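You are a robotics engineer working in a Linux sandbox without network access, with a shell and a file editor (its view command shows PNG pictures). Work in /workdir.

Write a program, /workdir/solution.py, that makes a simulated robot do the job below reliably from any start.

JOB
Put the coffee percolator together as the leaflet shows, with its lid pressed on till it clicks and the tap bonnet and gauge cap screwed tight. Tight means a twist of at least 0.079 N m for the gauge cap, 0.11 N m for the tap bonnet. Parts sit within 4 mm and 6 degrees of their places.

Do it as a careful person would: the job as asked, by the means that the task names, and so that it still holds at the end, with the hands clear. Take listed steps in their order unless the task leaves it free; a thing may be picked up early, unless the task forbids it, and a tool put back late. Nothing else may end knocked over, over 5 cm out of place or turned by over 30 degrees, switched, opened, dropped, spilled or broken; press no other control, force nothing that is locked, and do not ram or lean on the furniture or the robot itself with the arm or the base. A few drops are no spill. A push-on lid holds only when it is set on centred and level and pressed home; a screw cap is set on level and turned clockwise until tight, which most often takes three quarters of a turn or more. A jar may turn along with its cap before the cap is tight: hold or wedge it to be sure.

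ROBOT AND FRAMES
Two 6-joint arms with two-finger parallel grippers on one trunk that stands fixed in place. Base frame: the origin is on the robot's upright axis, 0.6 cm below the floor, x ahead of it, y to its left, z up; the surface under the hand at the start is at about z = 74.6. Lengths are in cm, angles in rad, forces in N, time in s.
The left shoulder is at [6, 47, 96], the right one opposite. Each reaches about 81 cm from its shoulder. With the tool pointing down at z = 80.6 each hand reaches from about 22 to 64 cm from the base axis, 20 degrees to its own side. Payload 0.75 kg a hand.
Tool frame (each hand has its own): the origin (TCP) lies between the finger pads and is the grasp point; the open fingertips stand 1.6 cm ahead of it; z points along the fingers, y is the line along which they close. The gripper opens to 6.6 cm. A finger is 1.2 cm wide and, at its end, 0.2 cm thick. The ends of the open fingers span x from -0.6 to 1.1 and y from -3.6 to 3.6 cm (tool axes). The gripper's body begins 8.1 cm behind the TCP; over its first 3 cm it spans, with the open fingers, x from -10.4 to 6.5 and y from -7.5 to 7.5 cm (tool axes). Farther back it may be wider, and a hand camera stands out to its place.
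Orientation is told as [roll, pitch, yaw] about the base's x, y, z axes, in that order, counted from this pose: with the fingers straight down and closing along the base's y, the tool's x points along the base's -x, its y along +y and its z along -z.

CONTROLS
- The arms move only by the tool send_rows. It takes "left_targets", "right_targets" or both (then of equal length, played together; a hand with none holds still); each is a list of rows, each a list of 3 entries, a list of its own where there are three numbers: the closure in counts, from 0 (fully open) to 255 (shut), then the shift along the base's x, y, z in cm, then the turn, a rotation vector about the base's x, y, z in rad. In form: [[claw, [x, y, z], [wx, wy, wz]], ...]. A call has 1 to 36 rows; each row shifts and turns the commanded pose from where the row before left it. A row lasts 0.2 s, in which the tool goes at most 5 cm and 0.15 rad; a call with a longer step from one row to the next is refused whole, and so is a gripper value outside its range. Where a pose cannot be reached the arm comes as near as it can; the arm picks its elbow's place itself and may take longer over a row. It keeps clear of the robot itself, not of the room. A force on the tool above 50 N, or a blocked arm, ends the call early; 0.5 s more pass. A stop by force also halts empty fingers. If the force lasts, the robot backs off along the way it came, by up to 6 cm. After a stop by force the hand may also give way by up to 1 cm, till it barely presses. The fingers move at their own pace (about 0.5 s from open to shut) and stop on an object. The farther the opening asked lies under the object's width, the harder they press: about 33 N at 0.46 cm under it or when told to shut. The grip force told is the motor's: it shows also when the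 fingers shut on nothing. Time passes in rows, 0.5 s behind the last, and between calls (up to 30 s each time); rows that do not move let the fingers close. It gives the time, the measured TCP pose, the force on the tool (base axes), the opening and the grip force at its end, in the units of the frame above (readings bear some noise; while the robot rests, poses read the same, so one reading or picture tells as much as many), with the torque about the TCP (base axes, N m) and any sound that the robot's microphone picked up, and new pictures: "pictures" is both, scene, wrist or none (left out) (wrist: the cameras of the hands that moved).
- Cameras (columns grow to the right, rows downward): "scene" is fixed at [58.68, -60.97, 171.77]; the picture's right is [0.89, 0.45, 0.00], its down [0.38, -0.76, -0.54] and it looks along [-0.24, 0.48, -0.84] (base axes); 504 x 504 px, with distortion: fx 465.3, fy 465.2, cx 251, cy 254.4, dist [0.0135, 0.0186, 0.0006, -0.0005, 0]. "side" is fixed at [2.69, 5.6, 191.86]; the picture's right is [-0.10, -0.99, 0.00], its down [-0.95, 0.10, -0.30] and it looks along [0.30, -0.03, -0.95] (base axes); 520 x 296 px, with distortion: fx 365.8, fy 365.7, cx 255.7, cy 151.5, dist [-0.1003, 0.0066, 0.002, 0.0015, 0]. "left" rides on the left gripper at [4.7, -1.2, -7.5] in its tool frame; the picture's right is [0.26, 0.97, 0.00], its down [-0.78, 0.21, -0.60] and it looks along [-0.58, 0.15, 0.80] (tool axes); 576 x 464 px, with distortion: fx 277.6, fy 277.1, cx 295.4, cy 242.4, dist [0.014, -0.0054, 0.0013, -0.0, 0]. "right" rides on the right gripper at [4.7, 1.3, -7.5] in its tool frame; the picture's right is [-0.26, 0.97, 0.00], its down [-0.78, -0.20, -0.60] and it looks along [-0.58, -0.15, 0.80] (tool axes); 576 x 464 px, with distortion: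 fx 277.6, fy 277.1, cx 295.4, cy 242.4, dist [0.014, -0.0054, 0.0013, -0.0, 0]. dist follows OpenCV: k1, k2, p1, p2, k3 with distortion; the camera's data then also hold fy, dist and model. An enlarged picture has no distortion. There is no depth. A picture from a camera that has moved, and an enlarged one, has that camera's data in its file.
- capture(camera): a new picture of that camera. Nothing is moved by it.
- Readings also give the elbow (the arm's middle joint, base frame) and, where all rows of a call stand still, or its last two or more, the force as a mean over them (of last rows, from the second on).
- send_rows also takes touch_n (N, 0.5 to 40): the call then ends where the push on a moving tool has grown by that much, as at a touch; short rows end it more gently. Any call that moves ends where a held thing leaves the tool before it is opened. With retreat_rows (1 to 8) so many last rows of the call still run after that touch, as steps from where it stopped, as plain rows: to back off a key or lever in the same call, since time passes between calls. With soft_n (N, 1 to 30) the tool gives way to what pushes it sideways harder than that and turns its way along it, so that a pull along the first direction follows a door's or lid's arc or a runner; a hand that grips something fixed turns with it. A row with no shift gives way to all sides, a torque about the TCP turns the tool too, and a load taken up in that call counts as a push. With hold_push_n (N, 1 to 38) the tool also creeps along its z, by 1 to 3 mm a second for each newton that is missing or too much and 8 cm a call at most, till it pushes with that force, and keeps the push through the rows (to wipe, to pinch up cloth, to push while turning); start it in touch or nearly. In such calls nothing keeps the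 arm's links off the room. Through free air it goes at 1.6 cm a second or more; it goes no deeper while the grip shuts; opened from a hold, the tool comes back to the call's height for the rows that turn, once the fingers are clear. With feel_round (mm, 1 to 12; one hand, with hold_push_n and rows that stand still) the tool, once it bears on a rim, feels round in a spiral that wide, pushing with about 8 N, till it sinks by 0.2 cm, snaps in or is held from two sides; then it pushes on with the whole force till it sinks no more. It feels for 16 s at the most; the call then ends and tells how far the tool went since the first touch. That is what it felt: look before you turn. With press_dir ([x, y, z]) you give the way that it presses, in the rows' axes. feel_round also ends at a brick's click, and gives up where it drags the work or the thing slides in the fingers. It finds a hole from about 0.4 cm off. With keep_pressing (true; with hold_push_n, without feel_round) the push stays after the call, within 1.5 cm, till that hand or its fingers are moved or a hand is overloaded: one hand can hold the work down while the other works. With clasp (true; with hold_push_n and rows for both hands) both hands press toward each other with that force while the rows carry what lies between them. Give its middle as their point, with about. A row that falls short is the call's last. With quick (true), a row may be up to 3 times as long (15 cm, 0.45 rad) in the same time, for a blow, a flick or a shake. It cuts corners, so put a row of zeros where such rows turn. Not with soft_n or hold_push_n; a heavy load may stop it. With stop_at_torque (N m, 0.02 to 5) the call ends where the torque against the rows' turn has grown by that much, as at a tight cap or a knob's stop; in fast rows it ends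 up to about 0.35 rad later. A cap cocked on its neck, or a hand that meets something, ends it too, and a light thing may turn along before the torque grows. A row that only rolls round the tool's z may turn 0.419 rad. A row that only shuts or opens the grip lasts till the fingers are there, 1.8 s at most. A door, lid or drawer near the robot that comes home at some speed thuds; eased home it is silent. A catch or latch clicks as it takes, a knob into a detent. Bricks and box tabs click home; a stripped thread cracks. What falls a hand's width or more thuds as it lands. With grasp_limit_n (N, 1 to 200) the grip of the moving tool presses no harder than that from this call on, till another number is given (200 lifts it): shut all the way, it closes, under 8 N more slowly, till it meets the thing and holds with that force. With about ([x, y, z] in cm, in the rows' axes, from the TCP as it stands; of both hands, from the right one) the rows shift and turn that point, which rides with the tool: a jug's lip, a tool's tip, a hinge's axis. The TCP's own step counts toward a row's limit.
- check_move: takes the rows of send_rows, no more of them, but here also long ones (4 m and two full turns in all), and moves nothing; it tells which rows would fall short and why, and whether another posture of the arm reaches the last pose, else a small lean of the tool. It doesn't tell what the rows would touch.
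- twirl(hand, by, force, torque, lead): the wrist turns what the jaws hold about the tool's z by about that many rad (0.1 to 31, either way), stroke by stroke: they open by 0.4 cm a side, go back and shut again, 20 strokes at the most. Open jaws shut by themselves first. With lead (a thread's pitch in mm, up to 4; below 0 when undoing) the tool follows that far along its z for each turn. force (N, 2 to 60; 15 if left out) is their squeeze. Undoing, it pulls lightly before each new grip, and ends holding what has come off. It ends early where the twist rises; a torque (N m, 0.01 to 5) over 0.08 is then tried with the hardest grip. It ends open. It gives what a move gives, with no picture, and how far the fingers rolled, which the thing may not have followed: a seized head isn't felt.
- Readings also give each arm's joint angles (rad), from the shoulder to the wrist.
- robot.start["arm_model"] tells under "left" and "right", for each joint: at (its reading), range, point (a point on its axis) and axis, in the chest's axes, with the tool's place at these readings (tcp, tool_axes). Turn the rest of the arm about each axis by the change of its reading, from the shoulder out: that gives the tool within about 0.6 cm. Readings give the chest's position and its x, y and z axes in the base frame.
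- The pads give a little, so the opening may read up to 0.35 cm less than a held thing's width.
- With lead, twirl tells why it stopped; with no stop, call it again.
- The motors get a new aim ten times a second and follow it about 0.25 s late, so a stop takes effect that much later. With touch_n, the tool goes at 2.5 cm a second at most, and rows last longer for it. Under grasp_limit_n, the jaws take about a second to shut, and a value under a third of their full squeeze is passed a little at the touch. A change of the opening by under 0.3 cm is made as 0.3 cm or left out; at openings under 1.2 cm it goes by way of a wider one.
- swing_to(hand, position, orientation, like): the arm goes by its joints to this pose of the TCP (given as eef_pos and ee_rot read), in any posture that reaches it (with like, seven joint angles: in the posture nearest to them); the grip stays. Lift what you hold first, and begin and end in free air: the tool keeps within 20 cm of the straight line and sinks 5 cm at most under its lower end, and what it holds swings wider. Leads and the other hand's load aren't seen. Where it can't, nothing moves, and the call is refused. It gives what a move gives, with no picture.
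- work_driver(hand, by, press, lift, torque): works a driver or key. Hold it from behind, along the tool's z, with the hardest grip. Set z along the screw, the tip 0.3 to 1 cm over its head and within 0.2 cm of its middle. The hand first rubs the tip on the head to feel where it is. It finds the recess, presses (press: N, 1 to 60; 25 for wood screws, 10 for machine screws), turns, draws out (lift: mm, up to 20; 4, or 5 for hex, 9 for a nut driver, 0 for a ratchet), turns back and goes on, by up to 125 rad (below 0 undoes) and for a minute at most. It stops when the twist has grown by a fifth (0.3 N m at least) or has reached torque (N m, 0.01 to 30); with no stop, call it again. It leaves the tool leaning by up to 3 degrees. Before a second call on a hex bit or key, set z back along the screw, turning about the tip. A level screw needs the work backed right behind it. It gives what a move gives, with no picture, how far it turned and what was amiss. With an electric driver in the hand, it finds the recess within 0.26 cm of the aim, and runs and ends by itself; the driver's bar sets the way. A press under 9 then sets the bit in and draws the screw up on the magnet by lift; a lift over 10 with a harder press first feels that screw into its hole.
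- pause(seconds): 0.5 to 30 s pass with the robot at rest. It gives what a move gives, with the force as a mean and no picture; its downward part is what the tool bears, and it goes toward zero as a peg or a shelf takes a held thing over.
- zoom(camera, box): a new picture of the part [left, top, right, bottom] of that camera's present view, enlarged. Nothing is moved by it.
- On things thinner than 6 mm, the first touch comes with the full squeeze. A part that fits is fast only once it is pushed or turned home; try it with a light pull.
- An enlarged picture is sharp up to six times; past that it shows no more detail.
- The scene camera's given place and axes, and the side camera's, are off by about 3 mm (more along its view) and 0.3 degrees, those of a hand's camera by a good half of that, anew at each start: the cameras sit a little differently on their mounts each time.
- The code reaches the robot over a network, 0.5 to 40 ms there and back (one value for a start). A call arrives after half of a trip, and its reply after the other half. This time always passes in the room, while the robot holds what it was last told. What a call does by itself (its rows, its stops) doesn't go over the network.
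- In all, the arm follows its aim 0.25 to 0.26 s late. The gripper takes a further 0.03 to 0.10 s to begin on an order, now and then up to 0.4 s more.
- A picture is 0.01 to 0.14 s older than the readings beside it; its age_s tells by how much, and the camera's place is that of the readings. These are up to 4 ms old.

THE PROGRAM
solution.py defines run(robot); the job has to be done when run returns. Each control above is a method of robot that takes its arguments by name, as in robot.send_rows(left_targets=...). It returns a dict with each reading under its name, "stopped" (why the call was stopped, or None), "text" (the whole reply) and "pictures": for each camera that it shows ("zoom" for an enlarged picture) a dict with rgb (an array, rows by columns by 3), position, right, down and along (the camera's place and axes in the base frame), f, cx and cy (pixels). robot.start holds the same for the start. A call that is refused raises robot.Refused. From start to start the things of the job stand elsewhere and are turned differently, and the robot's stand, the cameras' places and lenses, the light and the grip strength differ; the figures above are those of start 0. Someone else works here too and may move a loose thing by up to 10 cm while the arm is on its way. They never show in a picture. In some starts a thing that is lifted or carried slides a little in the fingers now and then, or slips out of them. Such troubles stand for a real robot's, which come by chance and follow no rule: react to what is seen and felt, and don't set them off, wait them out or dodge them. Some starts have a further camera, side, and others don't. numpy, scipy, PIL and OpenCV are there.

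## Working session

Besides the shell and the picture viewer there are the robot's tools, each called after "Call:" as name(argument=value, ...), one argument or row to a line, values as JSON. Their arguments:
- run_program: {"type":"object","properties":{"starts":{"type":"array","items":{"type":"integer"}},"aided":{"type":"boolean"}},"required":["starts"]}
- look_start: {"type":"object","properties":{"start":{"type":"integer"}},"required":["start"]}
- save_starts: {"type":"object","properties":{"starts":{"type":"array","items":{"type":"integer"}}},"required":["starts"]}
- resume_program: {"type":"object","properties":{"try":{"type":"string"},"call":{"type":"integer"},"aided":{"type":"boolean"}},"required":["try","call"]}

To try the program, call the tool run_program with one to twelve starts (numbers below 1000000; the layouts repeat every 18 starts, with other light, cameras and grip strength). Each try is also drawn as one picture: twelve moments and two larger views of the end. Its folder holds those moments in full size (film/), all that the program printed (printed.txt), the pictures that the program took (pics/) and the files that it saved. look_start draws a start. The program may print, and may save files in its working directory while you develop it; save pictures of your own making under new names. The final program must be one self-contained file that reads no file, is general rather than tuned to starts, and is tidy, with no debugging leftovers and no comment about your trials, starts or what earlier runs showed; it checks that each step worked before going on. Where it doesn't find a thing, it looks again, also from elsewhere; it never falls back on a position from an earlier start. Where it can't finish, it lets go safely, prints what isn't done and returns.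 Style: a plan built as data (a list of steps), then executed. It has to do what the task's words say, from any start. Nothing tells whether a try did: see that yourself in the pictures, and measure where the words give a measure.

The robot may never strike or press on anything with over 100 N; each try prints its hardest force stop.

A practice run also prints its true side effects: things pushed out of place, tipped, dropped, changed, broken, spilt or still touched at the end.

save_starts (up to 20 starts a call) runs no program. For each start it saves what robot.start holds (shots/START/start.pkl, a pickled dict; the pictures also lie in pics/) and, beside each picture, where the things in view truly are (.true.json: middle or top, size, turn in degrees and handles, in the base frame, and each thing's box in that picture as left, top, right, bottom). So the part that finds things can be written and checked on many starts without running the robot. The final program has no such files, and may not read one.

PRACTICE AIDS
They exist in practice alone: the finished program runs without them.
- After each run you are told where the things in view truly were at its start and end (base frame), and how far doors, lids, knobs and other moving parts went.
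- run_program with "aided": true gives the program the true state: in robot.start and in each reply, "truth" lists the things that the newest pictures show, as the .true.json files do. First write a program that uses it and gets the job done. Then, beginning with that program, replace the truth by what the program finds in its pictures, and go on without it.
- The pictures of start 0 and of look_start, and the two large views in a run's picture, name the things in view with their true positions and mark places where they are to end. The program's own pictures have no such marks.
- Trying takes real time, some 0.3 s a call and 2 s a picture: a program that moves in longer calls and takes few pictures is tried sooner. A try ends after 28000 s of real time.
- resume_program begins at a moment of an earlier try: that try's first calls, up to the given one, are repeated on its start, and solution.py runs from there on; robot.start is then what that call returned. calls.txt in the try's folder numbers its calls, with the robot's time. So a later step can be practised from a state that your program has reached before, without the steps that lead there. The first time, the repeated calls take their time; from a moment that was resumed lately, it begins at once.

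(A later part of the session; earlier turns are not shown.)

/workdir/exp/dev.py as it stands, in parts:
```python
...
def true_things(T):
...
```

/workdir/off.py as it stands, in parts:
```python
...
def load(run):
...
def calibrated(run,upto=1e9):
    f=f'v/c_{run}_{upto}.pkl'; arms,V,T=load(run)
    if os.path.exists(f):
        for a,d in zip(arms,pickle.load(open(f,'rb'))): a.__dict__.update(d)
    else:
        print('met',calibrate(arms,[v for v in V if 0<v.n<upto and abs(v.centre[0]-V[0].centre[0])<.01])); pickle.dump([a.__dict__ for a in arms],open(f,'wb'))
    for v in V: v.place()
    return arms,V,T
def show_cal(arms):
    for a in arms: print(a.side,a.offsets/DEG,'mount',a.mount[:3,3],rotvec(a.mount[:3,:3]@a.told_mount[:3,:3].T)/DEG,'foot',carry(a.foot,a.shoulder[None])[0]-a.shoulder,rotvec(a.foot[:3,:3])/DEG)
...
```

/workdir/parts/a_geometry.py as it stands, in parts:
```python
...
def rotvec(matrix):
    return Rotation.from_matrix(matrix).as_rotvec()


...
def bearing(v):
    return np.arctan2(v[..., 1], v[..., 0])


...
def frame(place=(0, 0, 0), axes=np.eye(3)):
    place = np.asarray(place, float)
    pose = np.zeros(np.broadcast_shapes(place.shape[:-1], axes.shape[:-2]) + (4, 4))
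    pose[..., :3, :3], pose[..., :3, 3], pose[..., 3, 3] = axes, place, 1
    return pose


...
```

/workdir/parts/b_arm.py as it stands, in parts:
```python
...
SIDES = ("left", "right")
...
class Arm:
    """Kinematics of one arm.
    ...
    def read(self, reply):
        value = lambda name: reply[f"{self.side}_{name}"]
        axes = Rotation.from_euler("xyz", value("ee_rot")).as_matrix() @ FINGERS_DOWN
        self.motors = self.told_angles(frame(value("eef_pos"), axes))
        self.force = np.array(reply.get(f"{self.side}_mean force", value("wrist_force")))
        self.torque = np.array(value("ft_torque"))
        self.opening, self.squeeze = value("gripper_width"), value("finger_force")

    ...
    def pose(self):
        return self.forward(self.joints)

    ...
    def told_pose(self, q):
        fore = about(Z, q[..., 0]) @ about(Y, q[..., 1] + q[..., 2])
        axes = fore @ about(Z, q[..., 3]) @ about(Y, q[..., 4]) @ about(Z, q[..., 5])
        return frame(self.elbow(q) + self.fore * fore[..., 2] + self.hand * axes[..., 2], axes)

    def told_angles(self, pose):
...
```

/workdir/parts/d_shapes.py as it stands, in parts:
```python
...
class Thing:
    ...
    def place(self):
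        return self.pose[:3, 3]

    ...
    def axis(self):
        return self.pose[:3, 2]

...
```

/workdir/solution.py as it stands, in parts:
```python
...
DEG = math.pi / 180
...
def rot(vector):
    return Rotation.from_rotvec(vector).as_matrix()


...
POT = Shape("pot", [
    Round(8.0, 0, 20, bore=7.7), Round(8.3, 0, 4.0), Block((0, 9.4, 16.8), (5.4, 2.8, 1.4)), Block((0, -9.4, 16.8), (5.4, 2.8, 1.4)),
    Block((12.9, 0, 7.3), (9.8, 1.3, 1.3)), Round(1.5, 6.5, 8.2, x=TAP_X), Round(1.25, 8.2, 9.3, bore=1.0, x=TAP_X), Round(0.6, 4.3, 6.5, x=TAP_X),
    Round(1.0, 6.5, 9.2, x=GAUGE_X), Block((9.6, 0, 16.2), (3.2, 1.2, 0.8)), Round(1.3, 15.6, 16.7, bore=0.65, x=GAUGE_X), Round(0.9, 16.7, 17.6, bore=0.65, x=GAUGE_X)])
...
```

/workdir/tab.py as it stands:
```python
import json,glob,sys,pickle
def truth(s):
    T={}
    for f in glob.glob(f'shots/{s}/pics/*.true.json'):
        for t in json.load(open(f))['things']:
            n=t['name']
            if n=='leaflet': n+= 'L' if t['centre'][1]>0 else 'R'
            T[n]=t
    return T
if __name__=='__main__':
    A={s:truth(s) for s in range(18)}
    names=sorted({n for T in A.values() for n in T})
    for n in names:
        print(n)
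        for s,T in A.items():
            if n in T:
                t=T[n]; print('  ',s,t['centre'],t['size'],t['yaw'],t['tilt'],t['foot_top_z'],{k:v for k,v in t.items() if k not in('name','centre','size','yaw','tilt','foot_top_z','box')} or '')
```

```bash
cd /workdir && cat exp/dev.py off.py t3.py exp/e6.py t1.py
```

```text
import pickle, time, os
np.set_printoptions(linewidth=200, suppress=True, precision=2)
class Logged:
    def __init__(s, robot):
        s._r = robot; s.start = robot.start; s.Refused = robot.Refused; s.log = [('start', {}, robot.start)]; s.base = 0
    def __getattr__(s, name):
        def f(**k):
            r = getattr(s._r, name)(**k); s.log.append((name, k, r))
            t = [l for l in r['text'].split('\n') if not l.startswith(('left_', 'right_', 'chest', 'time', 'stops so')) and 'allow a turn' not in l and 'of its own' not in l and l.strip()]
            if t and name not in ('capture', 'zoom'): print('   #%d' % s.n, name, ' / '.join(t)[:260])
            return r
        return f
    @property
    def n(s): return s.base + len(s.log) - 1
    def save(s): pickle.dump(s.log, open('log.pkl', 'wb'))
def tool_at(arm, p, lean=0, spin=0, az=0):
    return frame(p, about(Z, bearing(np.array(p) - arm.shoulder) + az * DEG) @ about(Y, -lean * DEG) @ about(Z, spin * DEG) @ FINGERS_DOWN)
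def zoom_on(robot, cam, p, half):
    C = robot.start['pictures'][cam]; H, W = C['rgb'].shape[:2]
    d = carry(inverse(camera_pose(C)), np.array([p]))[0]; q = d[:2] / d[2] * C['f'] + [C['cx'], C['cy']]
    k = max(W / 12, half * C['f'] / d[2] * W / H)
    return robot.zoom(camera=cam, box=[int(q[0] - k), int(q[1] - k * H / W), int(q[0] + k), int(q[1] + k * H / W)])
def true_things(T):
    out = {}
    for sh in (POT, STEM, SPRING, BASKET, SPREADER, LID, SEAL, BONNET, TUBE, CAP, HOLDER):
        t = T.get(sh.name)
        if not t: continue
        c = np.array(t['centre']); R = about(Z, (t['yaw'] - 90) * DEG)
        if t['tilt'] > 45: R = about(Z, t['yaw'] * DEG) @ about(Y, t['tilt'] * DEG)
        p = c - R[:, 2] * sh.height / 2
        if sh is POT: p = p - R[:, 0] * 5.35
        out[sh] = Thing(sh, frame(p, R))
    return out
TOUR0=[(26,56,104,-50,20),(36,52,106,-10,0),(40,50,108,-90,0),(30,46,116,-40,25),(22,40,98,10,15),(34,38,106,0,-15),(42,34,108,-80,10),(38,30,106,85,-10),(36,26,106,40,0),(22,24,104,0,0),(36,14,100,-50,48),(43,13,106,-35,26),(30,8,104,0,10),(24,10,104,-85,5)]
def tour_pose0(arm,v):
    s=1 if arm.side=='left' else -1
    return frame([v[0],s*v[1],v[2]],about(Z,s*v[3]*DEG)@about(Y,-v[4]*DEG)@FINGERS_DOWN)
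def drawn(v, things, others=(), crop=None, size=400):
    im = v.rgb.copy(); S = [Sighting(t, v, [o for o in list(others) + list(things) if o is not t], t.place, np.eye(6)) for t in things]
    P = np.concatenate([s.pixels for s in S]) if S else np.zeros((0, 2))
    if crop and len(P): c = (P.max(0) + P.min(0)) / 2; h = max((P.max(0) - P.min(0)).max() / 2 * crop, 25)
    else: c = v.size / 2; h = v.size.max() / 2
    k = size / (2 * h); A = np.array([[k, 0, size / 2 - k * c[0]], [0, k, size / 2 - k * c[1]]])
    im[(cv2.morphologyEx(v.free, cv2.MORPH_GRADIENT, np.ones((2, 2))) > 0)] = (0, 120, 255)
    im = cv2.warpAffine(im, A, (size, size), flags=cv2.INTER_CUBIC)
    for s, col in zip(S, [(255, 0, 0), (255, 255, 0), (255, 0, 255)] * 9):
        for p in s.pixels @ A[:, :2].T + A[:, 2]: cv2.circle(im, tuple((p * 16).round().astype(int)), 17, col, -1, cv2.LINE_AA, 4)
    return im
import glob,sys
import os
os.system("rm -f v/a.png")
from mont import mont
for f in sorted(glob.glob('/workdir/parts/*.py'))+['/workdir/exp/dev.py']: exec(compile(open(f).read(),f,'exec'))
def load(run):
    L=pickle.load(open(f'runs/{run}/log.pkl','rb')); S=L[0][2]; arms=[Arm(s,S) for s in SIDES]; V=[]; T={}
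    for n,(name,k,r) in enumerate(L):
        if 'left_eef_pos' in r:
            for a in arms: a.read(r)
        for a in arms:
            key='zoom' if name=='zoom' and k['camera']==a.side else a.side
            if key in r['pictures']: V.append(View(a,r['pictures'][key])); V[-1].n=n
        for t in r.get('truth',[]): T.setdefault(t['name']+('' if t['name']!='leaflet' else 'LR'[t['centre'][1]<0]),t)
    return arms,V,T
def calibrated(run,upto=1e9):
    f=f'v/c_{run}_{upto}.pkl'; arms,V,T=load(run)
    if os.path.exists(f):
        for a,d in zip(arms,pickle.load(open(f,'rb'))): a.__dict__.update(d)
    else:
        print('met',calibrate(arms,[v for v in V if 0<v.n<upto and abs(v.centre[0]-V[0].centre[0])<.01])); pickle.dump([a.__dict__ for a in arms],open(f,'wb'))
    for v in V: v.place()
    return arms,V,T
def show_cal(arms):
    for a in arms: print(a.side,a.offsets/DEG,'mount',a.mount[:3,3],rotvec(a.mount[:3,:3]@a.told_mount[:3,:3].T)/DEG,'foot',carry(a.foot,a.shoulder[None])[0]-a.shoulder,rotvec(a.foot[:3,:3])/DEG)
def dims(make,d,pose,views,leeway,sd=.3,reaches=(.2,.15,.12,.1,.08,.06,.05,.04,.03,.02,.02,.015,.015),others=(),fixed=()):
    keys=[k for k in d if k not in fixed]; d=dict(d); th=lambda dd,p:Thing(Shape('x',make(**dd)),p)
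    g=globals(); mc=g['mark_count']; g['mark_count']=lambda l:40
    for reach in reaches:
        t=th(d,pose); pivot,moves=leeway.moves(t); J=[];r=[];c=[]
        for s in sightings(t,views,others,pivot,moves):
            w=max(reach*s.scale,.8); o,cl=s.nearest_edges(w); fl=[(s.view.project(th({**d,k:d[k]+1e-6},pose).outline(s.view.eye)[0][s.seen])[0]-s.pixels)*1e6*sd for k in keys]
            J.append(np.sum(np.concatenate([s.flow,fl])*s.normals,-1)/w); r.append(o/w); c.append(cl*s.weights)
        J=np.concatenate(J,1);r=np.concatenate(r);c=np.concatenate(c); x=np.zeros(len(J))
        for _ in range(4):
            w=c/(1+(r-x@J)**2)**2; H=J*w@J.T+np.eye(len(J)); x=np.linalg.solve(H,J@(w*r))
        pose=moved(t,pivot,x[:len(moves)]@moves).pose
        for k,v in zip(keys,x[len(moves):]): d[k]+=v*sd
    e=np.sqrt(np.diag(np.linalg.inv(H)))[len(moves):]*sd
    print('share %.2f'%(w.sum()/len(w)),pose[:3,3],' '.join(f'{k}={d[k]:.3f}'+'?'*int(s>.04) for k,s in zip(keys,e))); g['mark_count']=mc
    return th(d,pose)
from off import *
from tab import truth
S=pickle.load(open('shots/0/start.pkl','rb')); arms=L,R=[Arm(s,S) for s in SIDES]
def beyond(arm,poses,x,reach): return np.maximum(norm((poses[...,:3,3]+x*poses[...,:3,0]-arm.shoulder)[...,:2])-reach,0)
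inside=lambda p:beyond(L,p,0,58); outside=lambda p:beyond(R,p,0,60)+beyond(R,p,GAUGE_X,52)+beyond(R,p,TAP_X,52)
SEATS=[Seat(STEM,0,21.5,7,6.2,6.2,.3),Seat(SPRING,0,22,19.7,15.5,10.7,.2),Seat(BASKET,0,21.5,19.7,12.9,12.9,.15),Seat(SPREADER,0,22,19.7,17.4,17.4,.15),Seat(LID,0,22,20,19.5,19.4,.1),Seat(SEAL,TAP_X,12,8.9,7.9,6.7,.15),Seat(BONNET,TAP_X,12,8.9,8.3,8.1,.1,.11),Seat(TUBE,GAUGE_X,19,17.4,8.6,7,.05),Seat(CAP,GAUGE_X,20,17.4,16.8,16.6,.1,.079)]
for s in map(int,sys.argv[1:]):
    T=truth(s); W=true_things(T); table=W[POT].place[2]
    lf=[t for k,t in T.items() if k.startswith('leaflet')][0]; sg=np.sign(lf['centre'][1])
    bench=Thing(BENCH,frame([*lf['centre'][:2],table],about(Z,(lf['yaw']+90*sg)*DEG))@frame((-37,-37*sg,0))); fixed=[Thing(SURROUNDINGS,bench.pose),Thing(STAND,frame())]
    d=lambda p:'(%.0f,%.0f,%.0f)'%(*p[:2,3],bearing(p[:3,0])/DEG); out='%d edge %.0f %s'%(s,bench.place[0],d(W[POT].pose)); pot=W.pop(POT); done=[]; t=time.time()
    for seat in SEATS:
        sf={STEM:lambda p:inside(p)+.15*outside(p),LID:outside}.get(seat.part)
        if sf and {STEM:inside,LID:outside}[seat.part](pot.pose)>1.5:
            route=pot_route(pot,bench,fixed,list(W.values()),sf); pts=carry(route,np.r_[POT_WALL,POT_FITTINGS]); hit=[k for k,x in W.items() if x.distance(pts).min()<.8]
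            out+='\n    ->%s in %.1f out %.1f HIT%s'%(d(route[-1]),inside(route[-1]),outside(route[-1]),[k.name for k in hit])
            pot=Thing(POT,route[-1])
            while len(route)>1:
                c,n=plan_drag(arms,route,fixed+list(W.values()),table)
                if not n: out+=' STUCK'; break
                out+=' %s:%d/%.0f:%d'%(c.arm.side[0],POT.grips.index(c.grip),np.arccos(-c.grasp[2,2])/DEG,n); route=route[n-1:]
            out+=' |'
        if seat.part in W:
            th=W.pop(seat.part); oth=fixed+list(W.values())+[pot]+[Thing(x.part,pot.pose@frame((x.x,0,x.home))) for x in done]
            c=min((plan_carry(a,th,pot.pose@frame((seat.x,0,seat.release)),seat.over-seat.release,oth,table,bool(seat.twist)) for a in arms),key=lambda c:c.cost)
            out+=' %s %s'%(seat.part.name.split()[1][:4],'NO' if c.arm is None else '%s%.0f/%.1f'%(c.arm.side[0],np.arccos(-c.grasp[2,2])/DEG,c.cost))
        done.append(seat)
    print(out.replace('HIT[]',''),'%.0fs'%(time.time()-t),flush=True)
def run(robot):
    robot=Logged(robot)
    try: go(robot)
    finally: robot.save()
def go(robot):
    B=Body(robot); L,R=B.arms; V=[]
    B.swing({a:a.solve(tour_pose0(a,(26,36,108,0,0))) for a in B.arms})
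    for a,b in zip(TOUR0,TOUR0[::-1]):
        r=B.swing({L:L.solve(tour_pose0(L,a)),R:R.solve(tour_pose0(R,b))},rest=3,pictures='wrist'); V+=[View(x,r['pictures'][x.side]) for x in B.arms]
    calibrate(B.arms,V)
    park={a:a.solve(tour_pose0(a,(24,50,108,0,0))) for a in B.arms}; B.swing(park)
    W=true_things({t['name']:t for t in robot.start['truth']}); table=W[POT].place[2]+.4
    for t in W.values(): t.pose[2,3]+=.4
    things=list(W.values())+[Thing(LEAFLET,frame([x,y,table])) for x,y in((64.5,33.4),(66,-40.6))]
    P=W[POT].pose; at=lambda x,z:carry(P,np.array([[x,0,z]]))[0]; usual=(82,60,40,15)
    jobs=[(L,W[STEM].middle,7.5,(85,50)),(L,W[STEM].place+2.5*Z,3,(80,55,30)),(L,W[STEM].place+13*Z,1.5,(85,55,20)),(L,W[BASKET].middle,6,usual),(L,W[SPREADER].middle,5.5,usual)]
    jobs+=[(R,at(TAP_X,7),3,(88,65,40,20,5)),(R,at(GAUGE_X,8),2,(85,55,30,15)),(R,at(GAUGE_X-1,17),3,(88,60,35,10)),(R,at(0,12),12,(80,60)),(R,at(0,20),9,(45,25,5)),(R,at(0,5),3,(0,12,20,21))]
    jobs+=[(R,W[s].middle,k,usual) for s,k in((SPRING,2),(LID,8),(SEAL,2),(TUBE,5.5),(CAP,2))]+[(R,W[BONNET].middle,3.3,(80,75,60,50,30,5))]
    for a,p,half,wants in jobs:
        if a is R and norm(L.joints-park[L])>.2:
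            for q in find_way(L,park[L],hand_points(L,OPEN),things,table): B.swing({L:q})
        pts=hand_points(a,OPEN); seen=[]
        az,le,sp,d=[x.ravel() for x in np.meshgrid(np.arange(0,360,15)*DEG,np.arange(0,70,10)*DEG,np.array([0,90,180,270])*DEG,[4,8,14,20])]
        A=about(Z,az)@about(Y,-le)@about(Z,sp)@FINGERS_DOWN; T=frame(p-A[...,2]*d[:,None],A); q=a.solve(T); ok=(a.margin(q)>0)&(d>=half)
        T,q,d=T[ok],q[ok],d[ok]; ok=(clearance(a,q,pts,things)>2)&(carry(T,pts)[...,2].min(1)>table+2); T,q,d=T[ok],q[ok],d[ok]; eye=(T@a.mount)[:,:3,3]
        hid=distance_to(things,np.linspace(eye,p+unit(eye-p)*max(half*1.2,3),20)).min(0)<.8
        for want in wants:
            cost=np.abs(angle_between(unit(eye-p),Z)/DEG-want)+d*.5+norm(q-a.joints)+100*hid+sum(10*np.maximum(np.cos(bearing(eye-p)-s),0) for s in seen)
            way=find_way(a,q[cost.argmin()],pts,things,table); seen.append(bearing(eye[cost.argmin()]-p))
            if way is None: continue
            for k,x in enumerate(way): r=B.swing({a:x},rest=3,pictures='wrist' if k==len(way)-1 else 'none')
            v=View(a,r['pictures'][a.side]); c,z=v.project(p); k=max(39,half*v.focal[0]/z*1.25)
            robot.zoom(camera=a.side,box=np.clip([c[0]-k*1.24,c[1]-k,c[0]+k*1.24,c[1]+k],0,[575,463,575,463]).astype(int).tolist())
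        print(p,robot.n)
from off import *
for run in sys.argv[1:]:
    arms,V,T=calibrated(run,16); V=[v for v in V if 0<v.n<16]; W=true_things(T)
    t=time.time(); b=find_bench(V,arms); print(run,b.thing.place,rotvec(b.thing.pose[:3,:3])/DEG,round(b.share,2),round(time.time()-t,1),T[POT.name]['foot_top_z'])
    M=TableMap(b.thing,V); others=[Thing(SURROUNDINGS,b.thing.pose)]
    for sh in (POT,LID,BASKET,SPREADER,HOLDER,STEM,SEAL,BONNET,CAP,SPRING):
        t=time.time(); r=M.find(sh,others); others.append(r.thing)
        print('  %-15s'%sh.name,r.thing.middle-W[sh].middle,'ang %.1f'%(angle_between(r.thing.pose[:3,0 if sh is POT else 2],W[sh].pose[:3,0 if sh is POT else 2])/DEG),' '.join('%.2f%s'%(x.share,'*' if norm(x.thing.middle-W[sh].middle)<1.5 else '') for x in M.results),'%.1fs'%(time.time()-t))
```

```bash
cd /workdir; cat tab.py mont.py; ls runs; ls start0/pics; python3 -c "
import pickle
L=pickle.load(open('runs/013_start8/log.pkl','rb'))
r=L[3][2]
print(r.keys()); print(r['text']); 
for t in L[0][2]['truth']: print(t)
"
```

```text
import json,glob,sys,pickle
def truth(s):
    T={}
    for f in glob.glob(f'shots/{s}/pics/*.true.json'):
        for t in json.load(open(f))['things']:
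            n=t['name']
            if n=='leaflet': n+= 'L' if t['centre'][1]>0 else 'R'
            T[n]=t
    return T
if __name__=='__main__':
    A={s:truth(s) for s in range(18)}
    names=sorted({n for T in A.values() for n in T})
    for n in names:
        print(n)
        for s,T in A.items():
            if n in T:
                t=T[n]; print('  ',s,t['centre'],t['size'],t['yaw'],t['tilt'],t['foot_top_z'],{k:v for k,v in t.items() if k not in('name','centre','size','yaw','tilt','foot_top_z','box')} or '')
import sys,glob
from PIL import Image, ImageDraw
def mont(files,out,cols=3,scale=1.0,label=True):
    ims=[Image.open(f).convert('RGB') if isinstance(f,str) else Image.fromarray(f) for f in files]
    ims=[i.resize((int(i.width*scale),int(i.height*scale)),Image.LANCZOS) for i in ims]
    w=max(i.width for i in ims); h=max(i.height for i in ims); cols=min(cols,len(ims))
    M=Image.new('RGB',(w*cols,h*((len(ims)+cols-1)//cols)))
    for k,i in enumerate(ims):
        M.paste(i,(k%cols*w,k//cols*h))
        if label and isinstance(files[k],str): ImageDraw.Draw(M).text((k%cols*w+2,k//cols*h+2),files[k].split('/')[-1][:-4],fill=(255,255,0))
    M.save(out)
if __name__=='__main__':
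    mont(sys.argv[3:],'v/a.png',int(sys.argv[1]),float(sys.argv[2]))
002_start2
003_start3
004_start0
005_start0
006_start0
007_start0
008_start0
009_start0
009_start15
009_start4
009_start8
010_start0
011_start0
012_start0
012_start4
012_start8
013_start8
000_left.json
000_left.png
000_right.json
000_right.png
000_scene.json
000_scene.png
000_side.json
000_side.png
dict_keys(['stopped', 'text', 'time_s', 'left_eef_pos', 'left_ee_rot', 'left_wrist_force', 'left_mean force', 'left_ft_torque', 'left_gripper_width', 'left_finger_force', 'left_joint angles', 'left_elbow', 'right_eef_pos', 'right_ee_rot', 'right_wrist_force', 'right_mean force', 'right_ft_torque', 'right_gripper_width', 'right_finger_force', 'right_joint angles', 'right_elbow', "left joints allow a turn about the tool's z of", "right joints allow a turn about the tool's z of", 'chest position', 'chest axes', 'truth', 'pictures'])
time_s: 11.7
left_eef_pos: [36.14, 52.31, 105.77]
left_ee_rot: [0.009, 0.014, -0.18]
left_wrist_force: [-0.8, -0.4, -2.3]
left_mean force: [-1.7, -0.05, -1.03]
left_ft_torque: [-0.03, 0.0, -0.07]
left_gripper_width: 6.59
left_finger_force: 0.0
left_joint angles: [-0.166, -0.168, 0.0, 1.766, -0.014, 1.555, -0.346]
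left_elbow: [6.8, 47.12, 126.61]
right_eef_pos: [29.87, -7.95, 103.6]
right_ee_rot: [-0.025, -0.178, 0.019]
right_wrist_force: [-1.3, -3.1, -1.6]
right_mean force: [-1.44, -3.24, -1.32]
right_ft_torque: [0.04, 0.0, 0.04]
right_gripper_width: 6.59
right_finger_force: 0.1
right_joint angles: [1.094, 0.295, 0.0, 1.267, -0.168, 1.518, 1.08]
right_elbow: [12.61, -34.2, 123.01]
left joints allow a turn about the tool's z of: [2.618, -3.316]
right joints allow a turn about the tool's z of: [1.92, -4.014]
chest position: [0.01, -0.01, 95.99]
chest axes: [[1.0, 0.0, 0.0], [0.0, 1.0, 0.0], [0.0, 0.0, 1.0]]
{'name': 'percolator pot', 'centre': [54.6, -4.9, 84.6], 'size': [21.6, 27.7, 20.0], 'yaw': -91.0, 'tilt': 0, 'foot_top_z': [74.6, 94.6]}
{'name': 'pump stem', 'centre': [35.2, 14.4, 81.3], 'size': [4.0, 4.0, 13.5], 'yaw': -39.0, 'tilt': 0, 'foot_top_z': [74.6, 88.1]}
{'name': 'stem spring', 'centre': [33.7, -6.0, 75.7], 'size': [1.7, 1.7, 2.2], 'yaw': -68.0, 'tilt': 0, 'foot_top_z': [74.6, 76.8]}
{'name': 'coffee basket', 'centre': [47.0, 16.1, 76.8], 'size': [10.5, 10.5, 4.5], 'yaw': -69.0, 'tilt': 0, 'foot_top_z': [74.6, 79.1]}
{'name': 'water spreader', 'centre': [38.5, 34.0, 75.3], 'size': [10.8, 10.8, 1.4], 'yaw': -131.0, 'tilt': 0, 'foot_top_z': [74.6, 76.0]}
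{'name': 'gauge tube', 'centre': [44.9, -46.3, 80.3], 'size': [1.2, 1.2, 10.4], 'yaw': -73.0, 'tilt': 0, 'foot_top_z': [75.1, 85.5]}
{'name': 'tap seal', 'centre': [38.8, -42.7, 75.7], 'size': [2.0, 2.0, 2.2], 'yaw': -91.0, 'tilt': 0, 'foot_top_z': [74.6, 76.8]}
{'name': 'percolator lid', 'centre': [45.0, -26.9, 76.9], 'size': [16.6, 16.6, 4.6], 'yaw': 89.0, 'tilt': 0, 'foot_top_z': [74.6, 79.2]}
{'name': 'gauge cap', 'centre': [30.7, -24.9, 75.7], 'size': [2.7, 2.7, 2.2], 'yaw': -88.0, 'tilt': 0, 'foot_top_z': [74.6, 76.8]}
{'name': 'tap bonnet', 'centre': [36.7, -53.6, 76.4], 'size': [3.6, 3.6, 5.2], 'yaw': -19.0, 'tilt': 90, 'foot_top_z': [74.6, 78.2]}
{'name': 'tube holder', 'centre': [44.9, -46.3, 76.1], 'size': [5.0, 5.0, 3.0], 'yaw': -73.0, 'tilt': 0, 'foot_top_z': [74.6, 77.6]}
{'name': 'leaflet', 'centre': [64.5, 33.4, 87.8], 'size': [42.0, 19.3, 26.5], 'yaw': -88.0, 'tilt': 0, 'foot_top_z': [74.6, 101.1]}
```

View /workdir/start0/pics/000_scene.png

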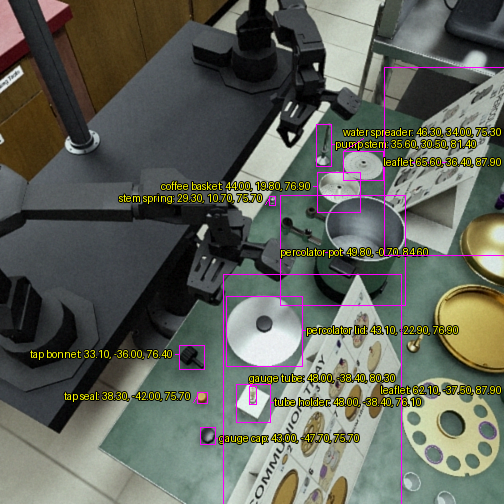

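```bash
cd /workdir && python3 -c "
from off import *
from tab import truth
for s in range(18):
    T=truth(s); W=true_things(T)
    print(s,' '.join('%s(%.0f,%.0f%s)'%(k.name.split()[1][:4],*t.place[:2], ',%.0f'%(bearing(t.pose[:3,0])/DEG) if k is POT else ' L%.0f'%(bearing(t.axis)/DEG) if t.axis[2]<.9 else '') for k,t in W.items()))
"; ls pics v | head -60; ls runs/013_start8; head -5 runs/013_start8/calls.txt
```

```text
0 pot(55,-1,174) stem(36,30) spri(29,11) bask(44,20) spre(46,34) lid(43,-23) seal(38,-42) bonn(31,-35 L-12) tube(48,-38) cap(43,-48) hold(48,-38)
1 pot(58,-1,172) stem(31,34) spri(50,33) bask(42,22) spre(40,46) lid(40,-24) seal(34,-40) bonn(38,-40 L-23) tube(49,-40) cap(44,-50) hold(49,-40)
2 pot(44,-5,-4) stem(29,19) spri(31,7) bask(40,13) spre(36,37) lid(34,-30) seal(26,7) bonn(36,-52 L180) tube(42,-44) cap(34,-46) hold(42,-44)
3 pot(58,-0,178) stem(34,33) spri(35,23) bask(45,23) spre(41,45) lid(43,-24) seal(42,-47) bonn(30,-26 L-128) tube(45,-41) cap(33,-40) hold(45,-41)
4 pot(53,6,2) stem(34,24) spri(40,16) bask(47,28) spre(41,48) lid(43,-17) seal(40,4) bonn(42,-4 L171) tube(51,-30) cap(51,-41) hold(51,-30)
5 pot(58,6,-175) stem(34,-3) spri(28,20) bask(39,23) spre(37,40) lid(44,-22) seal(33,-39) bonn(30,-19 L-55) tube(48,-39) cap(47,-45) hold(48,-39)
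6 pot(61,-11,-174) stem(40,8) spri(38,15) bask(52,11) spre(48,27) lid(52,-34) seal(39,-22) bonn(40,-32 L97) tube(57,-54) cap(44,-52) hold(57,-54)
7 pot(53,-12,178) stem(28,4) spri(45,23) bask(41,7) spre(34,20) lid(39,-36) seal(29,-8) bonn(29,-19 L130) tube(34,-55) cap(26,-36)
8 pot(60,-5,179) stem(35,14) spri(34,-6) bask(47,16) spre(38,34) lid(45,-27) seal(39,-43) bonn(34,-53 L-19) tube(45,-46) cap(31,-25) hold(45,-46)
9 pot(51,2,-176) stem(27,8) spri(44,44) bask(35,21) spre(33,35) lid(41,-22) seal(30,-16) bonn(29,-35 L-75) tube(38,-38) cap(30,-29) hold(38,-38)
10 pot(61,-6,-177) stem(34,15) spri(32,3) bask(47,13) spre(40,33) lid(46,-30) seal(35,-6) bonn(35,-25 L-165) tube(50,-50) cap(40,-43)
11 pot(58,-2,170) stem(33,5) spri(52,27) bask(40,26) spre(40,43) lid(44,-26) seal(38,15) bonn(31,-23 L95) tube(38,-42) cap(48,-51)
12 pot(61,10,-177) stem(37,11) spri(38,36) bask(47,30) spre(40,54) lid(51,-14) seal(39,-15) bonn(40,-23 L106) tube(56,-28) cap(50,-27) hold(56,-28)
13 pot(61,-11,-178) stem(39,5) spri(51,38) bask(49,12) spre(48,25) lid(49,-33) seal(39,-22) bonn(56,-58 L155) tube(45,-47) cap(38,-53) hold(45,-47)
14 pot(55,3,176) stem(32,33) spri(28,25) bask(40,23) spre(44,40) lid(45,-21) seal(34,-40) bonn(45,-44 L-19) tube(43,-34) cap(32,-19) hold(43,-34)
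15 pot(62,9,178) stem(34,8) spri(32,19) bask(47,29) spre(42,44) lid(44,-17) seal(33,-18) bonn(52,-41 L171) tube(49,-31) cap(43,-34)
16 pot(51,-2,176) stem(30,17) spri(28,4) bask(43,20) spre(42,38) lid(38,-26) seal(38,-46) bonn(26,-9 L78) tube(48,-40) cap(38,-39) hold(48,-40)
17 pot(53,9,-173) stem(27,23) spri(43,37) bask(39,27) spre(34,46) lid(40,-18) seal(28,5) bonn(27,13 L-78) tube(47,-34) cap(40,-36) hold(47,-34)
pics:

v:
b.png
c_009_start15_16.pkl
c_011_start0_1000000000.0.pkl
c_012_start0_1000000000.0.pkl
c_012_start0_16.pkl
c_012_start4_1000000000.0.pkl
c_012_start4_16.pkl
c_012_start8_1000000000.0.pkl
c_012_start8_16.pkl
c_013_start8_1000000000.0.pkl
free_left.pkl
free_right.pkl
m_009_start0.pkl
m_009_start15.pkl
m_009_start4.pkl
m_009_start8.pkl
m_011_start0.pkl
m_012_start0.pkl
m_012_start4.pkl
m_012_start8.pkl
o.txt
scenes0.png
scenes1.png
sides.png
calls.txt
film
film.png
log.pkl
pics
printed.txt
solution.py
1 3.1 s send_rows
2 7.5 s send_rows
3 11.7 s send_rows
4 15.6 s send_rows
5 18.8 s send_rows
```

```bash
cd /workdir && cat > t8.py <<'E'
from off import *
def jac(a,q):
    T=a.told_pose(q); Ts=a.told_pose(q+1e-5*np.eye(6))
    return np.c_[(Ts[:,:3,3]-T[:3,3])/100,rotvec(Ts[:,:3,:3]@T[:3,:3].T)]/1e-5
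for run in sys.argv[1:]:
    L=pickle.load(open(f'runs/{run}/log.pkl','rb')); S=L[0][2]
    for side in SIDES:
        a=Arm(side,S); C=a.told_pose(a.motors); D=[];Tq=[]
        for name,k,r in L[1:]:
            if name!='send_rows' or side+'_targets' not in k: continue
            for row in k[side+'_targets']: C=frame(C[:3,3]+row[1],rot(row[2])@C[:3,:3])
            a.read(r); d=a.told_angles(C)-a.motors; t=jac(a,a.motors)@np.r_[a.force,a.torque]
            D.append(d);Tq.append(t)
        D=np.array(D)[:40];Tq=np.array(Tq)[:40]
        print(run,side,len(D))
        if run==sys.argv[1]:
            for d,t in list(zip(D,Tq))[:15]: print('  ',d*1000,t)
        print('  k',np.array([np.polyfit(D[:,j],Tq[:,j],1)[0] for j in range(6)]),'r',np.array([np.corrcoef(D[:,j],Tq[:,j])[0,1] for j in range(6)]))
E
python3 t8.py 012_start0 012_start4 013_start8
```

```text
012_start0 left 21
   [-0.77 -4.36 23.42 10.86 -7.28  2.37] [ 0.03 -0.16 -0.93 -0.01 -0.42 -0.05]
   [  3.82 -23.36  35.66   1.57 -46.71  12.42] [ 0.02 -0.01 -0.64 -0.16 -0.31 -0.02]
   [-15.64   5.34   3.44  24.75 -21.99 -20.32] [0.05 0.15 0.84 0.01 0.47 0.  ]
   [ -9.14 -23.12  35.83   5.86 -55.7    7.53] [ 0.03  0.26  0.94  0.08  0.46 -0.02]
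   [ -9.79 -23.1   32.54  22.55 -34.34 -11.83] [-0.02 -0.11 -0.64 -0.11 -0.37  0.03]
   [-12.17  17.6   18.7    8.39 -18.73 -21.66] [-0.02 -0.12 -0.6   0.12 -0.27  0.03]
   [ -3.02   5.23   2.58   8.42 -10.34   1.88] [-0.16  0.16  0.72 -0.06  0.3  -0.03]
   [ -0.76 -17.56  26.01  12.79 -49.92   6.8 ] [-0.17  0.23  0.87  0.02  0.55 -0.03]
   [  8.67 -17.87  26.06 -21.85 -17.72  13.27] [ 0.21  0.   -0.85  0.02 -0.6  -0.  ]
   [ -0.83   5.24   3.39  -6.1  -11.48  10.44] [ 0.11  0.26  0.97  0.01  0.54 -0.03]
   [ -6.98  -5.36  21.3    1.33 -15.22  10.14] [ 0.06 -0.08 -0.73  0.03 -0.42 -0.02]
   [ -8.88  14.3   18.63  83.56 -39.51 -83.12] [-0.12 -0.5  -0.59 -0.04 -0.16 -0.02]
   [ -2.56   0.14   0.6   27.62  -9.67 -24.3 ] [ 0.14  0.4   1.08 -0.01  0.64 -0.  ]
   [-6.52  7.07 -7.26  1.63  0.67 -8.43] [ 0.11  0.34  1.08 -0.04  0.67  0.02]
   [-17.02 -22.57  27.99  18.31 -29.42  -8.09] [ 0.1  -0.04 -0.85  0.03 -0.59 -0.02]
  k [-0.51 -3.83 -8.   -0.2  -5.61 -0.33] r [-0.03 -0.28 -0.19 -0.05 -0.21 -0.25]
012_start0 right 21
   [ 3.25 -7.84 17.77 -1.76 -6.57  3.77] [-0.03  0.01 -0.65 -0.05 -0.46 -0.04]
   [ 11.44  -0.66  -3.22 -10.04 -11.79   0.17] [-0.01  0.26  0.99  0.01  0.61  0.02]
   [ -9.06  -0.83 -11.29  10.69  -0.58   4.01] [-0.04  0.28  0.95  0.03  0.63 -0.02]
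   [ -1.11 -23.26   3.23  -6.45   2.82   3.99] [ 0.14 -0.19 -1.04  0.   -0.68  0.01]
   [ 12.1  -16.06   7.77 -49.4  -11.49  49.78] [-0.01  0.1  -0.71  0.   -0.3  -0.01]
   [ -2.55 -10.2   -7.36   7.18  -1.06  -7.01] [-0.01  0.39  0.41 -0.05 -0.05 -0.05]
   [-13.68   4.99 -13.77  17.55  -2.28  -2.18] [ 0.07  0.22  0.9   0.02  0.53 -0.05]
   [-16.05 -26.38  27.55  20.35 -23.38  -9.24] [ 0.02  0.01 -0.81  0.07 -0.55 -0.03]
   [  2.47  -9.81   7.74 -19.08 -21.22   0.07] [ 0.15  0.23  0.93 -0.01  0.58 -0.  ]
   [  5.72 -11.86  11.99  -0.96   1.74   7.11] [-0.03  0.04 -0.69 -0.05 -0.47 -0.04]
   [ 6.48  7.28  9.89  1.93 -8.23  6.96] [-0.04 -0.07 -0.47 -0.13 -0.16 -0.03]
   [  9.28  -3.34   2.36 -14.59 -15.21  -3.53] [ 0.2   0.1   0.65 -0.    0.29  0.02]
   [ 13.86 -14.97  14.23 -17.92 -31.63   5.08] [-0.01  0.23  0.88  0.04  0.47  0.02]
   [  0.11 -10.02  12.18 -17.87  -6.61  13.01] [ 0.08 -0.02 -0.69  0.07 -0.39 -0.02]
   [  1.   -13.26  18.47 -11.44 -28.28  -4.27] [-0.03 -0.05 -0.62  0.11 -0.34 -0.  ]
  k [  0.55   4.23 -24.08  -0.73 -12.12  -0.11] r [ 0.04  0.26 -0.42 -0.15 -0.28 -0.04]
012_start4 left 21
  k [ -3.53  -3.31 -15.76  -1.14  -0.12  -0.05] r [-0.21 -0.24 -0.38 -0.22 -0.   -0.03]
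012_start4 right 21
  k [ 0.7  -0.33 -2.54 -0.65 -4.7   0.11] r [ 0.06 -0.04 -0.09 -0.15 -0.23  0.06]
013_start8 left 40
  k [ -1.34  -4.88 -17.44   0.84  -0.79  -0.45] r [-0.04 -0.41 -0.38  0.23 -0.03 -0.33]
013_start8 right 40
  k [  0.01  -0.93 -16.44   0.06   6.59  -0.02] r [ 0.   -0.05 -0.48  0.01  0.21 -0.01]
```

```bash
cd /workdir && cat > t8.py <<'E'
from off import *
run=sys.argv[1]
L=pickle.load(open(f'runs/{run}/log.pkl','rb')); S=L[0][2]
arms,V,T=calibrated(run,16); show_cal(arms)
for a in arms[:1]:
    side=a.side; a.read(S); C=a.told_pose(a.motors); C2=a.pose
    for name,k,r in L[1:16]:
        if name!='send_rows' or side+'_targets' not in k: continue
        for row in k[side+'_targets']: C=frame(C[:3,3]+row[1],rot(row[2])@C[:3,:3]); C2=frame(C2[:3,3]+row[1],rot(row[2])@C2[:3,:3])
        q0=a.motors; a.read(r); P=a.told_pose(a.motors); P2=a.pose
        print(len(k[side+'_targets']),C[:3,3]-P[:3,3],rotvec(C[:3,:3]@P[:3,:3].T)*1e3,'|',C2[:3,3]-P2[:3,3],rotvec(C2[:3,:3]@P2[:3,:3].T)*1e3,'|',a.force,a.torque, np.sign(a.motors-q0))
        print('      ',(np.delete(r[side+'_joint angles'],2)-a.motors)*1e3)
E
python3 t8.py 013_start8; ls src; grep -n "def " src/*.py | head -40
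```

```text
met 922
left [-0.19 -0.03  0.13 -0.97 -0.94  0.6 ] mount [ 4.5  -1.14 -7.27] [ 0.01 -0.04  0.01] foot [-0.01  0.15  0.01] [-0.08 -0.26 -0.01]
right [-0.47 -0.28 -0.41  0.58  2.08  2.98] mount [ 4.86  1.22 -7.53] [-0.12  0.1   0.01] foot [ 0.01 -0.15 -0.01] [ 0.05  0.26 -0.02]
13 [-0.08  0.33 -0.95] [10.15  4.12  2.8 ] | [-0.34  0.29 -0.87] [10.37 14.01  3.5 ] | [ 1.7 -0.9  1. ] [-0.01 -0.04  0.07] [ 1. -1.  1. -1.  1.  1.]
       [1007.2     1.51   -1.15   13.95    0.15 1007.9 ]
19 [ 0.02  0.3  -0.96] [ 32.24 -19.87  10.02] | [-0.67 -0.13 -0.94] [24.   21.71 -5.57] | [1.08 0.76 0.69] [0.   0.02 0.04] [ 1. -1.  1. -1. -1.  1.]
       [-1488.85     1.81    -0.74   716.5     -2.22 -3277.54]
18 [ 0.32  0.09 -0.62] [26.04 -6.22  2.07] | [-0.25 -0.04 -0.55] [19.18 20.49  1.31] | [-1.7  -0.05 -1.03] [-0.03  0.   -0.07] [-1.  1. -1.  1.  1. -1.]
       [-331.76    1.77   -2.08  -27.21    1.59 -691.53]
17 [ 0.22 -0.07 -0.42] [ 15.62 -42.63 -15.07] | [-0.32 -0.18 -0.39] [ 33.24   1.09 -15.1 ] | [-2.05 -0.02 -1.23] [-0.03 -0.05  0.03] [-1.  1. -1. -1.  1.  1.]
       [ -193.36     0.19    -0.06    16.39     0.42 -3308.96]
13 [-0.25 -0.12 -0.64] [ 23.35 -16.3   14.75] | [-0.75 -0.33 -0.75] [24.54 18.95  4.69] | [1.39 0.1  0.99] [ 0.05 -0.04  0.02] [ 1. -1.  1. -1. -1. -1.]
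       [ -496.49    -0.4     -0.42   686.35    -0.12 -1776.92]
17 [ 0.03 -0.11 -0.94] [17.11 10.27  2.37] | [-0.22 -0.15 -0.8 ] [19.95 12.95 -3.48] | [1.16 0.11 0.72] [0.01 0.03 0.  ] [-1. -1.  1.  1. -1. -1.]
       [1291.97    2.16   -0.64 -430.51    1.17 1735.43]
11 [ 0.3   0.05 -0.55] [10.02  2.48 -9.51] | [-0.07  0.01 -0.45] [ 8.35 17.2  -6.02] | [-1.52  0.52 -0.99] [ 0.05 -0.06  0.  ] [ 1.  1. -1. -1.  1.  1.]
       [546.16   0.59   1.09 140.55  -1.9  565.28]
18 [ 0.27  0.1  -0.42] [ 11.92 -40.31   1.17] | [-0.08  0.08 -0.49] [30.5  -4.46 -5.23] | [-2.06  0.52 -1.26] [0.   0.03 0.06] [ 1.  1. -1. -1. -1.  1.]
       [  515.56     1.38    -0.74   342.62     2.   -2271.45]
32 [-0.17  0.02 -0.15] [-28.19  -1.61  -2.11] | [-0.47  0.02 -0.19] [ -8.6 -13.6  -1.8] | [ 2.   -0.54  0.46] [-0.01 -0.07 -0.03] [-1. -1.  1.  1. -1. -1.]
       [ 796.61    1.54   -0.36  309.51   -0.39 3737.62]
18 [ 0.17 -0.06 -0.43] [ -7.66  12.48 -12.92] | [-0.02 -0.05 -0.41] [ -2.09   4.9  -13.42] | [-1.76  1.23 -1.13] [-0.03 -0.01  0.05] [-1.  1. -1.  1.  1.  1.]
       [1213.11    1.76   -3.02   19.73    1.2  2616.24]
11 [-0.27  0.08 -0.35] [  8.6    3.26 -11.23] | [-0.32  0.03 -0.27] [  8.65   3.42 -13.49] | [ 1.26 -1.31  0.94] [0.03 0.02 0.05] [-1. -1.  1. -1. -1.  1.]
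       [1884.38    1.69   -1.76   27.8     1.04 1878.28]
16 [ 0.16  0.05 -0.59] [ 8.06 -8.29 17.26] | [-0.08 -0.23 -0.81] [21.75  6.49 -9.47] | [ 0.3  -0.07  1.06] [ 0.05  0.01 -0.02] [ 1.  1.  1. -1. -1.  1.]
       [1613.2     1.62   -1.15  389.61    0.89 -475.78]
14 [ 0.29  0.19 -0.01] [  5.48 -14.03  18.95] | [ 0.22  0.18 -0.14] [14.17  0.62  9.54] | [-1.91  1.55 -1.05] [-0.01  0.   -0.02] [ 1.  1. -1.  1.  1. -1.]
       [1542.05    1.79   -1.04 -168.25    1.4   356.69]
17 [-0.06 -0.21 -0.23] [-0.2   1.87  2.21] | [ 0.01 -0.26 -0.17] [-0.15 -1.16  0.51] | [-1.15  2.66 -1.16] [ 0.01  0.02 -0.07] [-1.  1. -1.  1.  1. -1.]
       [2181.95   -0.68    0.3  -350.62    0.43 2187.04]
19 [-0.26  0.1   0.22] [ -9.39 -26.38 -10.77] | [-0.2   0.03  0.24] [ 11.25  -7.74 -15.08] | [ 1.37 -2.53  1.01] [ 0.05 -0.04  0.06] [-1. -1.  1. -1. -1.  1.]
       [2192.4     1.38   -1.47  101.86    2.21 -760.47]
e1.py
e2.py
e3.py
go.py
kin.py
sfm.py
src/e1.py:1:def run(robot):
src/e1.py:3:    def go(T,pics='wrist'):
src/e2.py:1:def run(robot):
src/e2.py:3:    def go(T,pics='none',v=3,show=True,**k):
src/e3.py:1:def run(robot):
src/go.py:2:    def __init__(s,robot):
src/go.py:4:    def pose(s,h): return read_pose(s.r,h)
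src/go.py:5:    def note(s,r,hs,T=None):
src/go.py:10:    def __call__(s,T,pics='none',v=3,it=1,**k):
src/go.py:17:    def rel(s,h,d,n=1,w=(0,0,0),**k):
src/go.py:19:    def true(s,n,r=None): return [t for t in (r or s.robot.start)['truth'] if t['name']==n][0]
src/go.py:20:    def save(s): pickle.dump(s.log,open('log.pkl','wb'))
src/go.py:21:    def zoom(s,cam,p,half):
src/kin.py:5:def rot(v): return Rot.from_rotvec(v).as_matrix()
src/kin.py:6:def rotvec(R): return Rot.from_matrix(R).as_rotvec()
src/kin.py:7:def unit(v): v=np.asarray(v,float); return v/np.linalg.norm(v)
src/kin.py:8:def Rz(a): return rot([0,0,a])
src/kin.py:9:def read_pose(r,h): return np.array(r[h+'_eef_pos'],float), Rot.from_euler('xyz',r[h+'_ee_rot']).as_matrix()@DOWN
src/kin.py:10:def fk(m,q,full=False):
src/kin.py:18:def camR(c): return np.array([c['right'],c['down'],c['along']]).T
src/kin.py:19:def project(c,P):
src/kin.py:25:def rays(c,uv):
src/kin.py:30:def toolR(h,p,lean=0,spin=0):
src/kin.py:34:def jac(m,q):
src/kin.py:37:def ik(m,p,R,q):
src/sfm.py:3:def feats(pic,mask):
src/sfm.py:8:def tracks(F):
src/sfm.py:10:    def find(a):
src/sfm.py:26:def triang(C,R,ci,pi,ob):
src/sfm.py:31:def hat(v):
src/sfm.py:33:def ba(model,x,sig,ci,pi,ob,X=None,iters=25,verbose=False):
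src/sfm.py:54:def load(run,h,idx=None):
src/sfm.py:60:def mount(r,h):
src/sfm.py:62:def free(run,h):
src/sfm.py:66:    def model(x):
```

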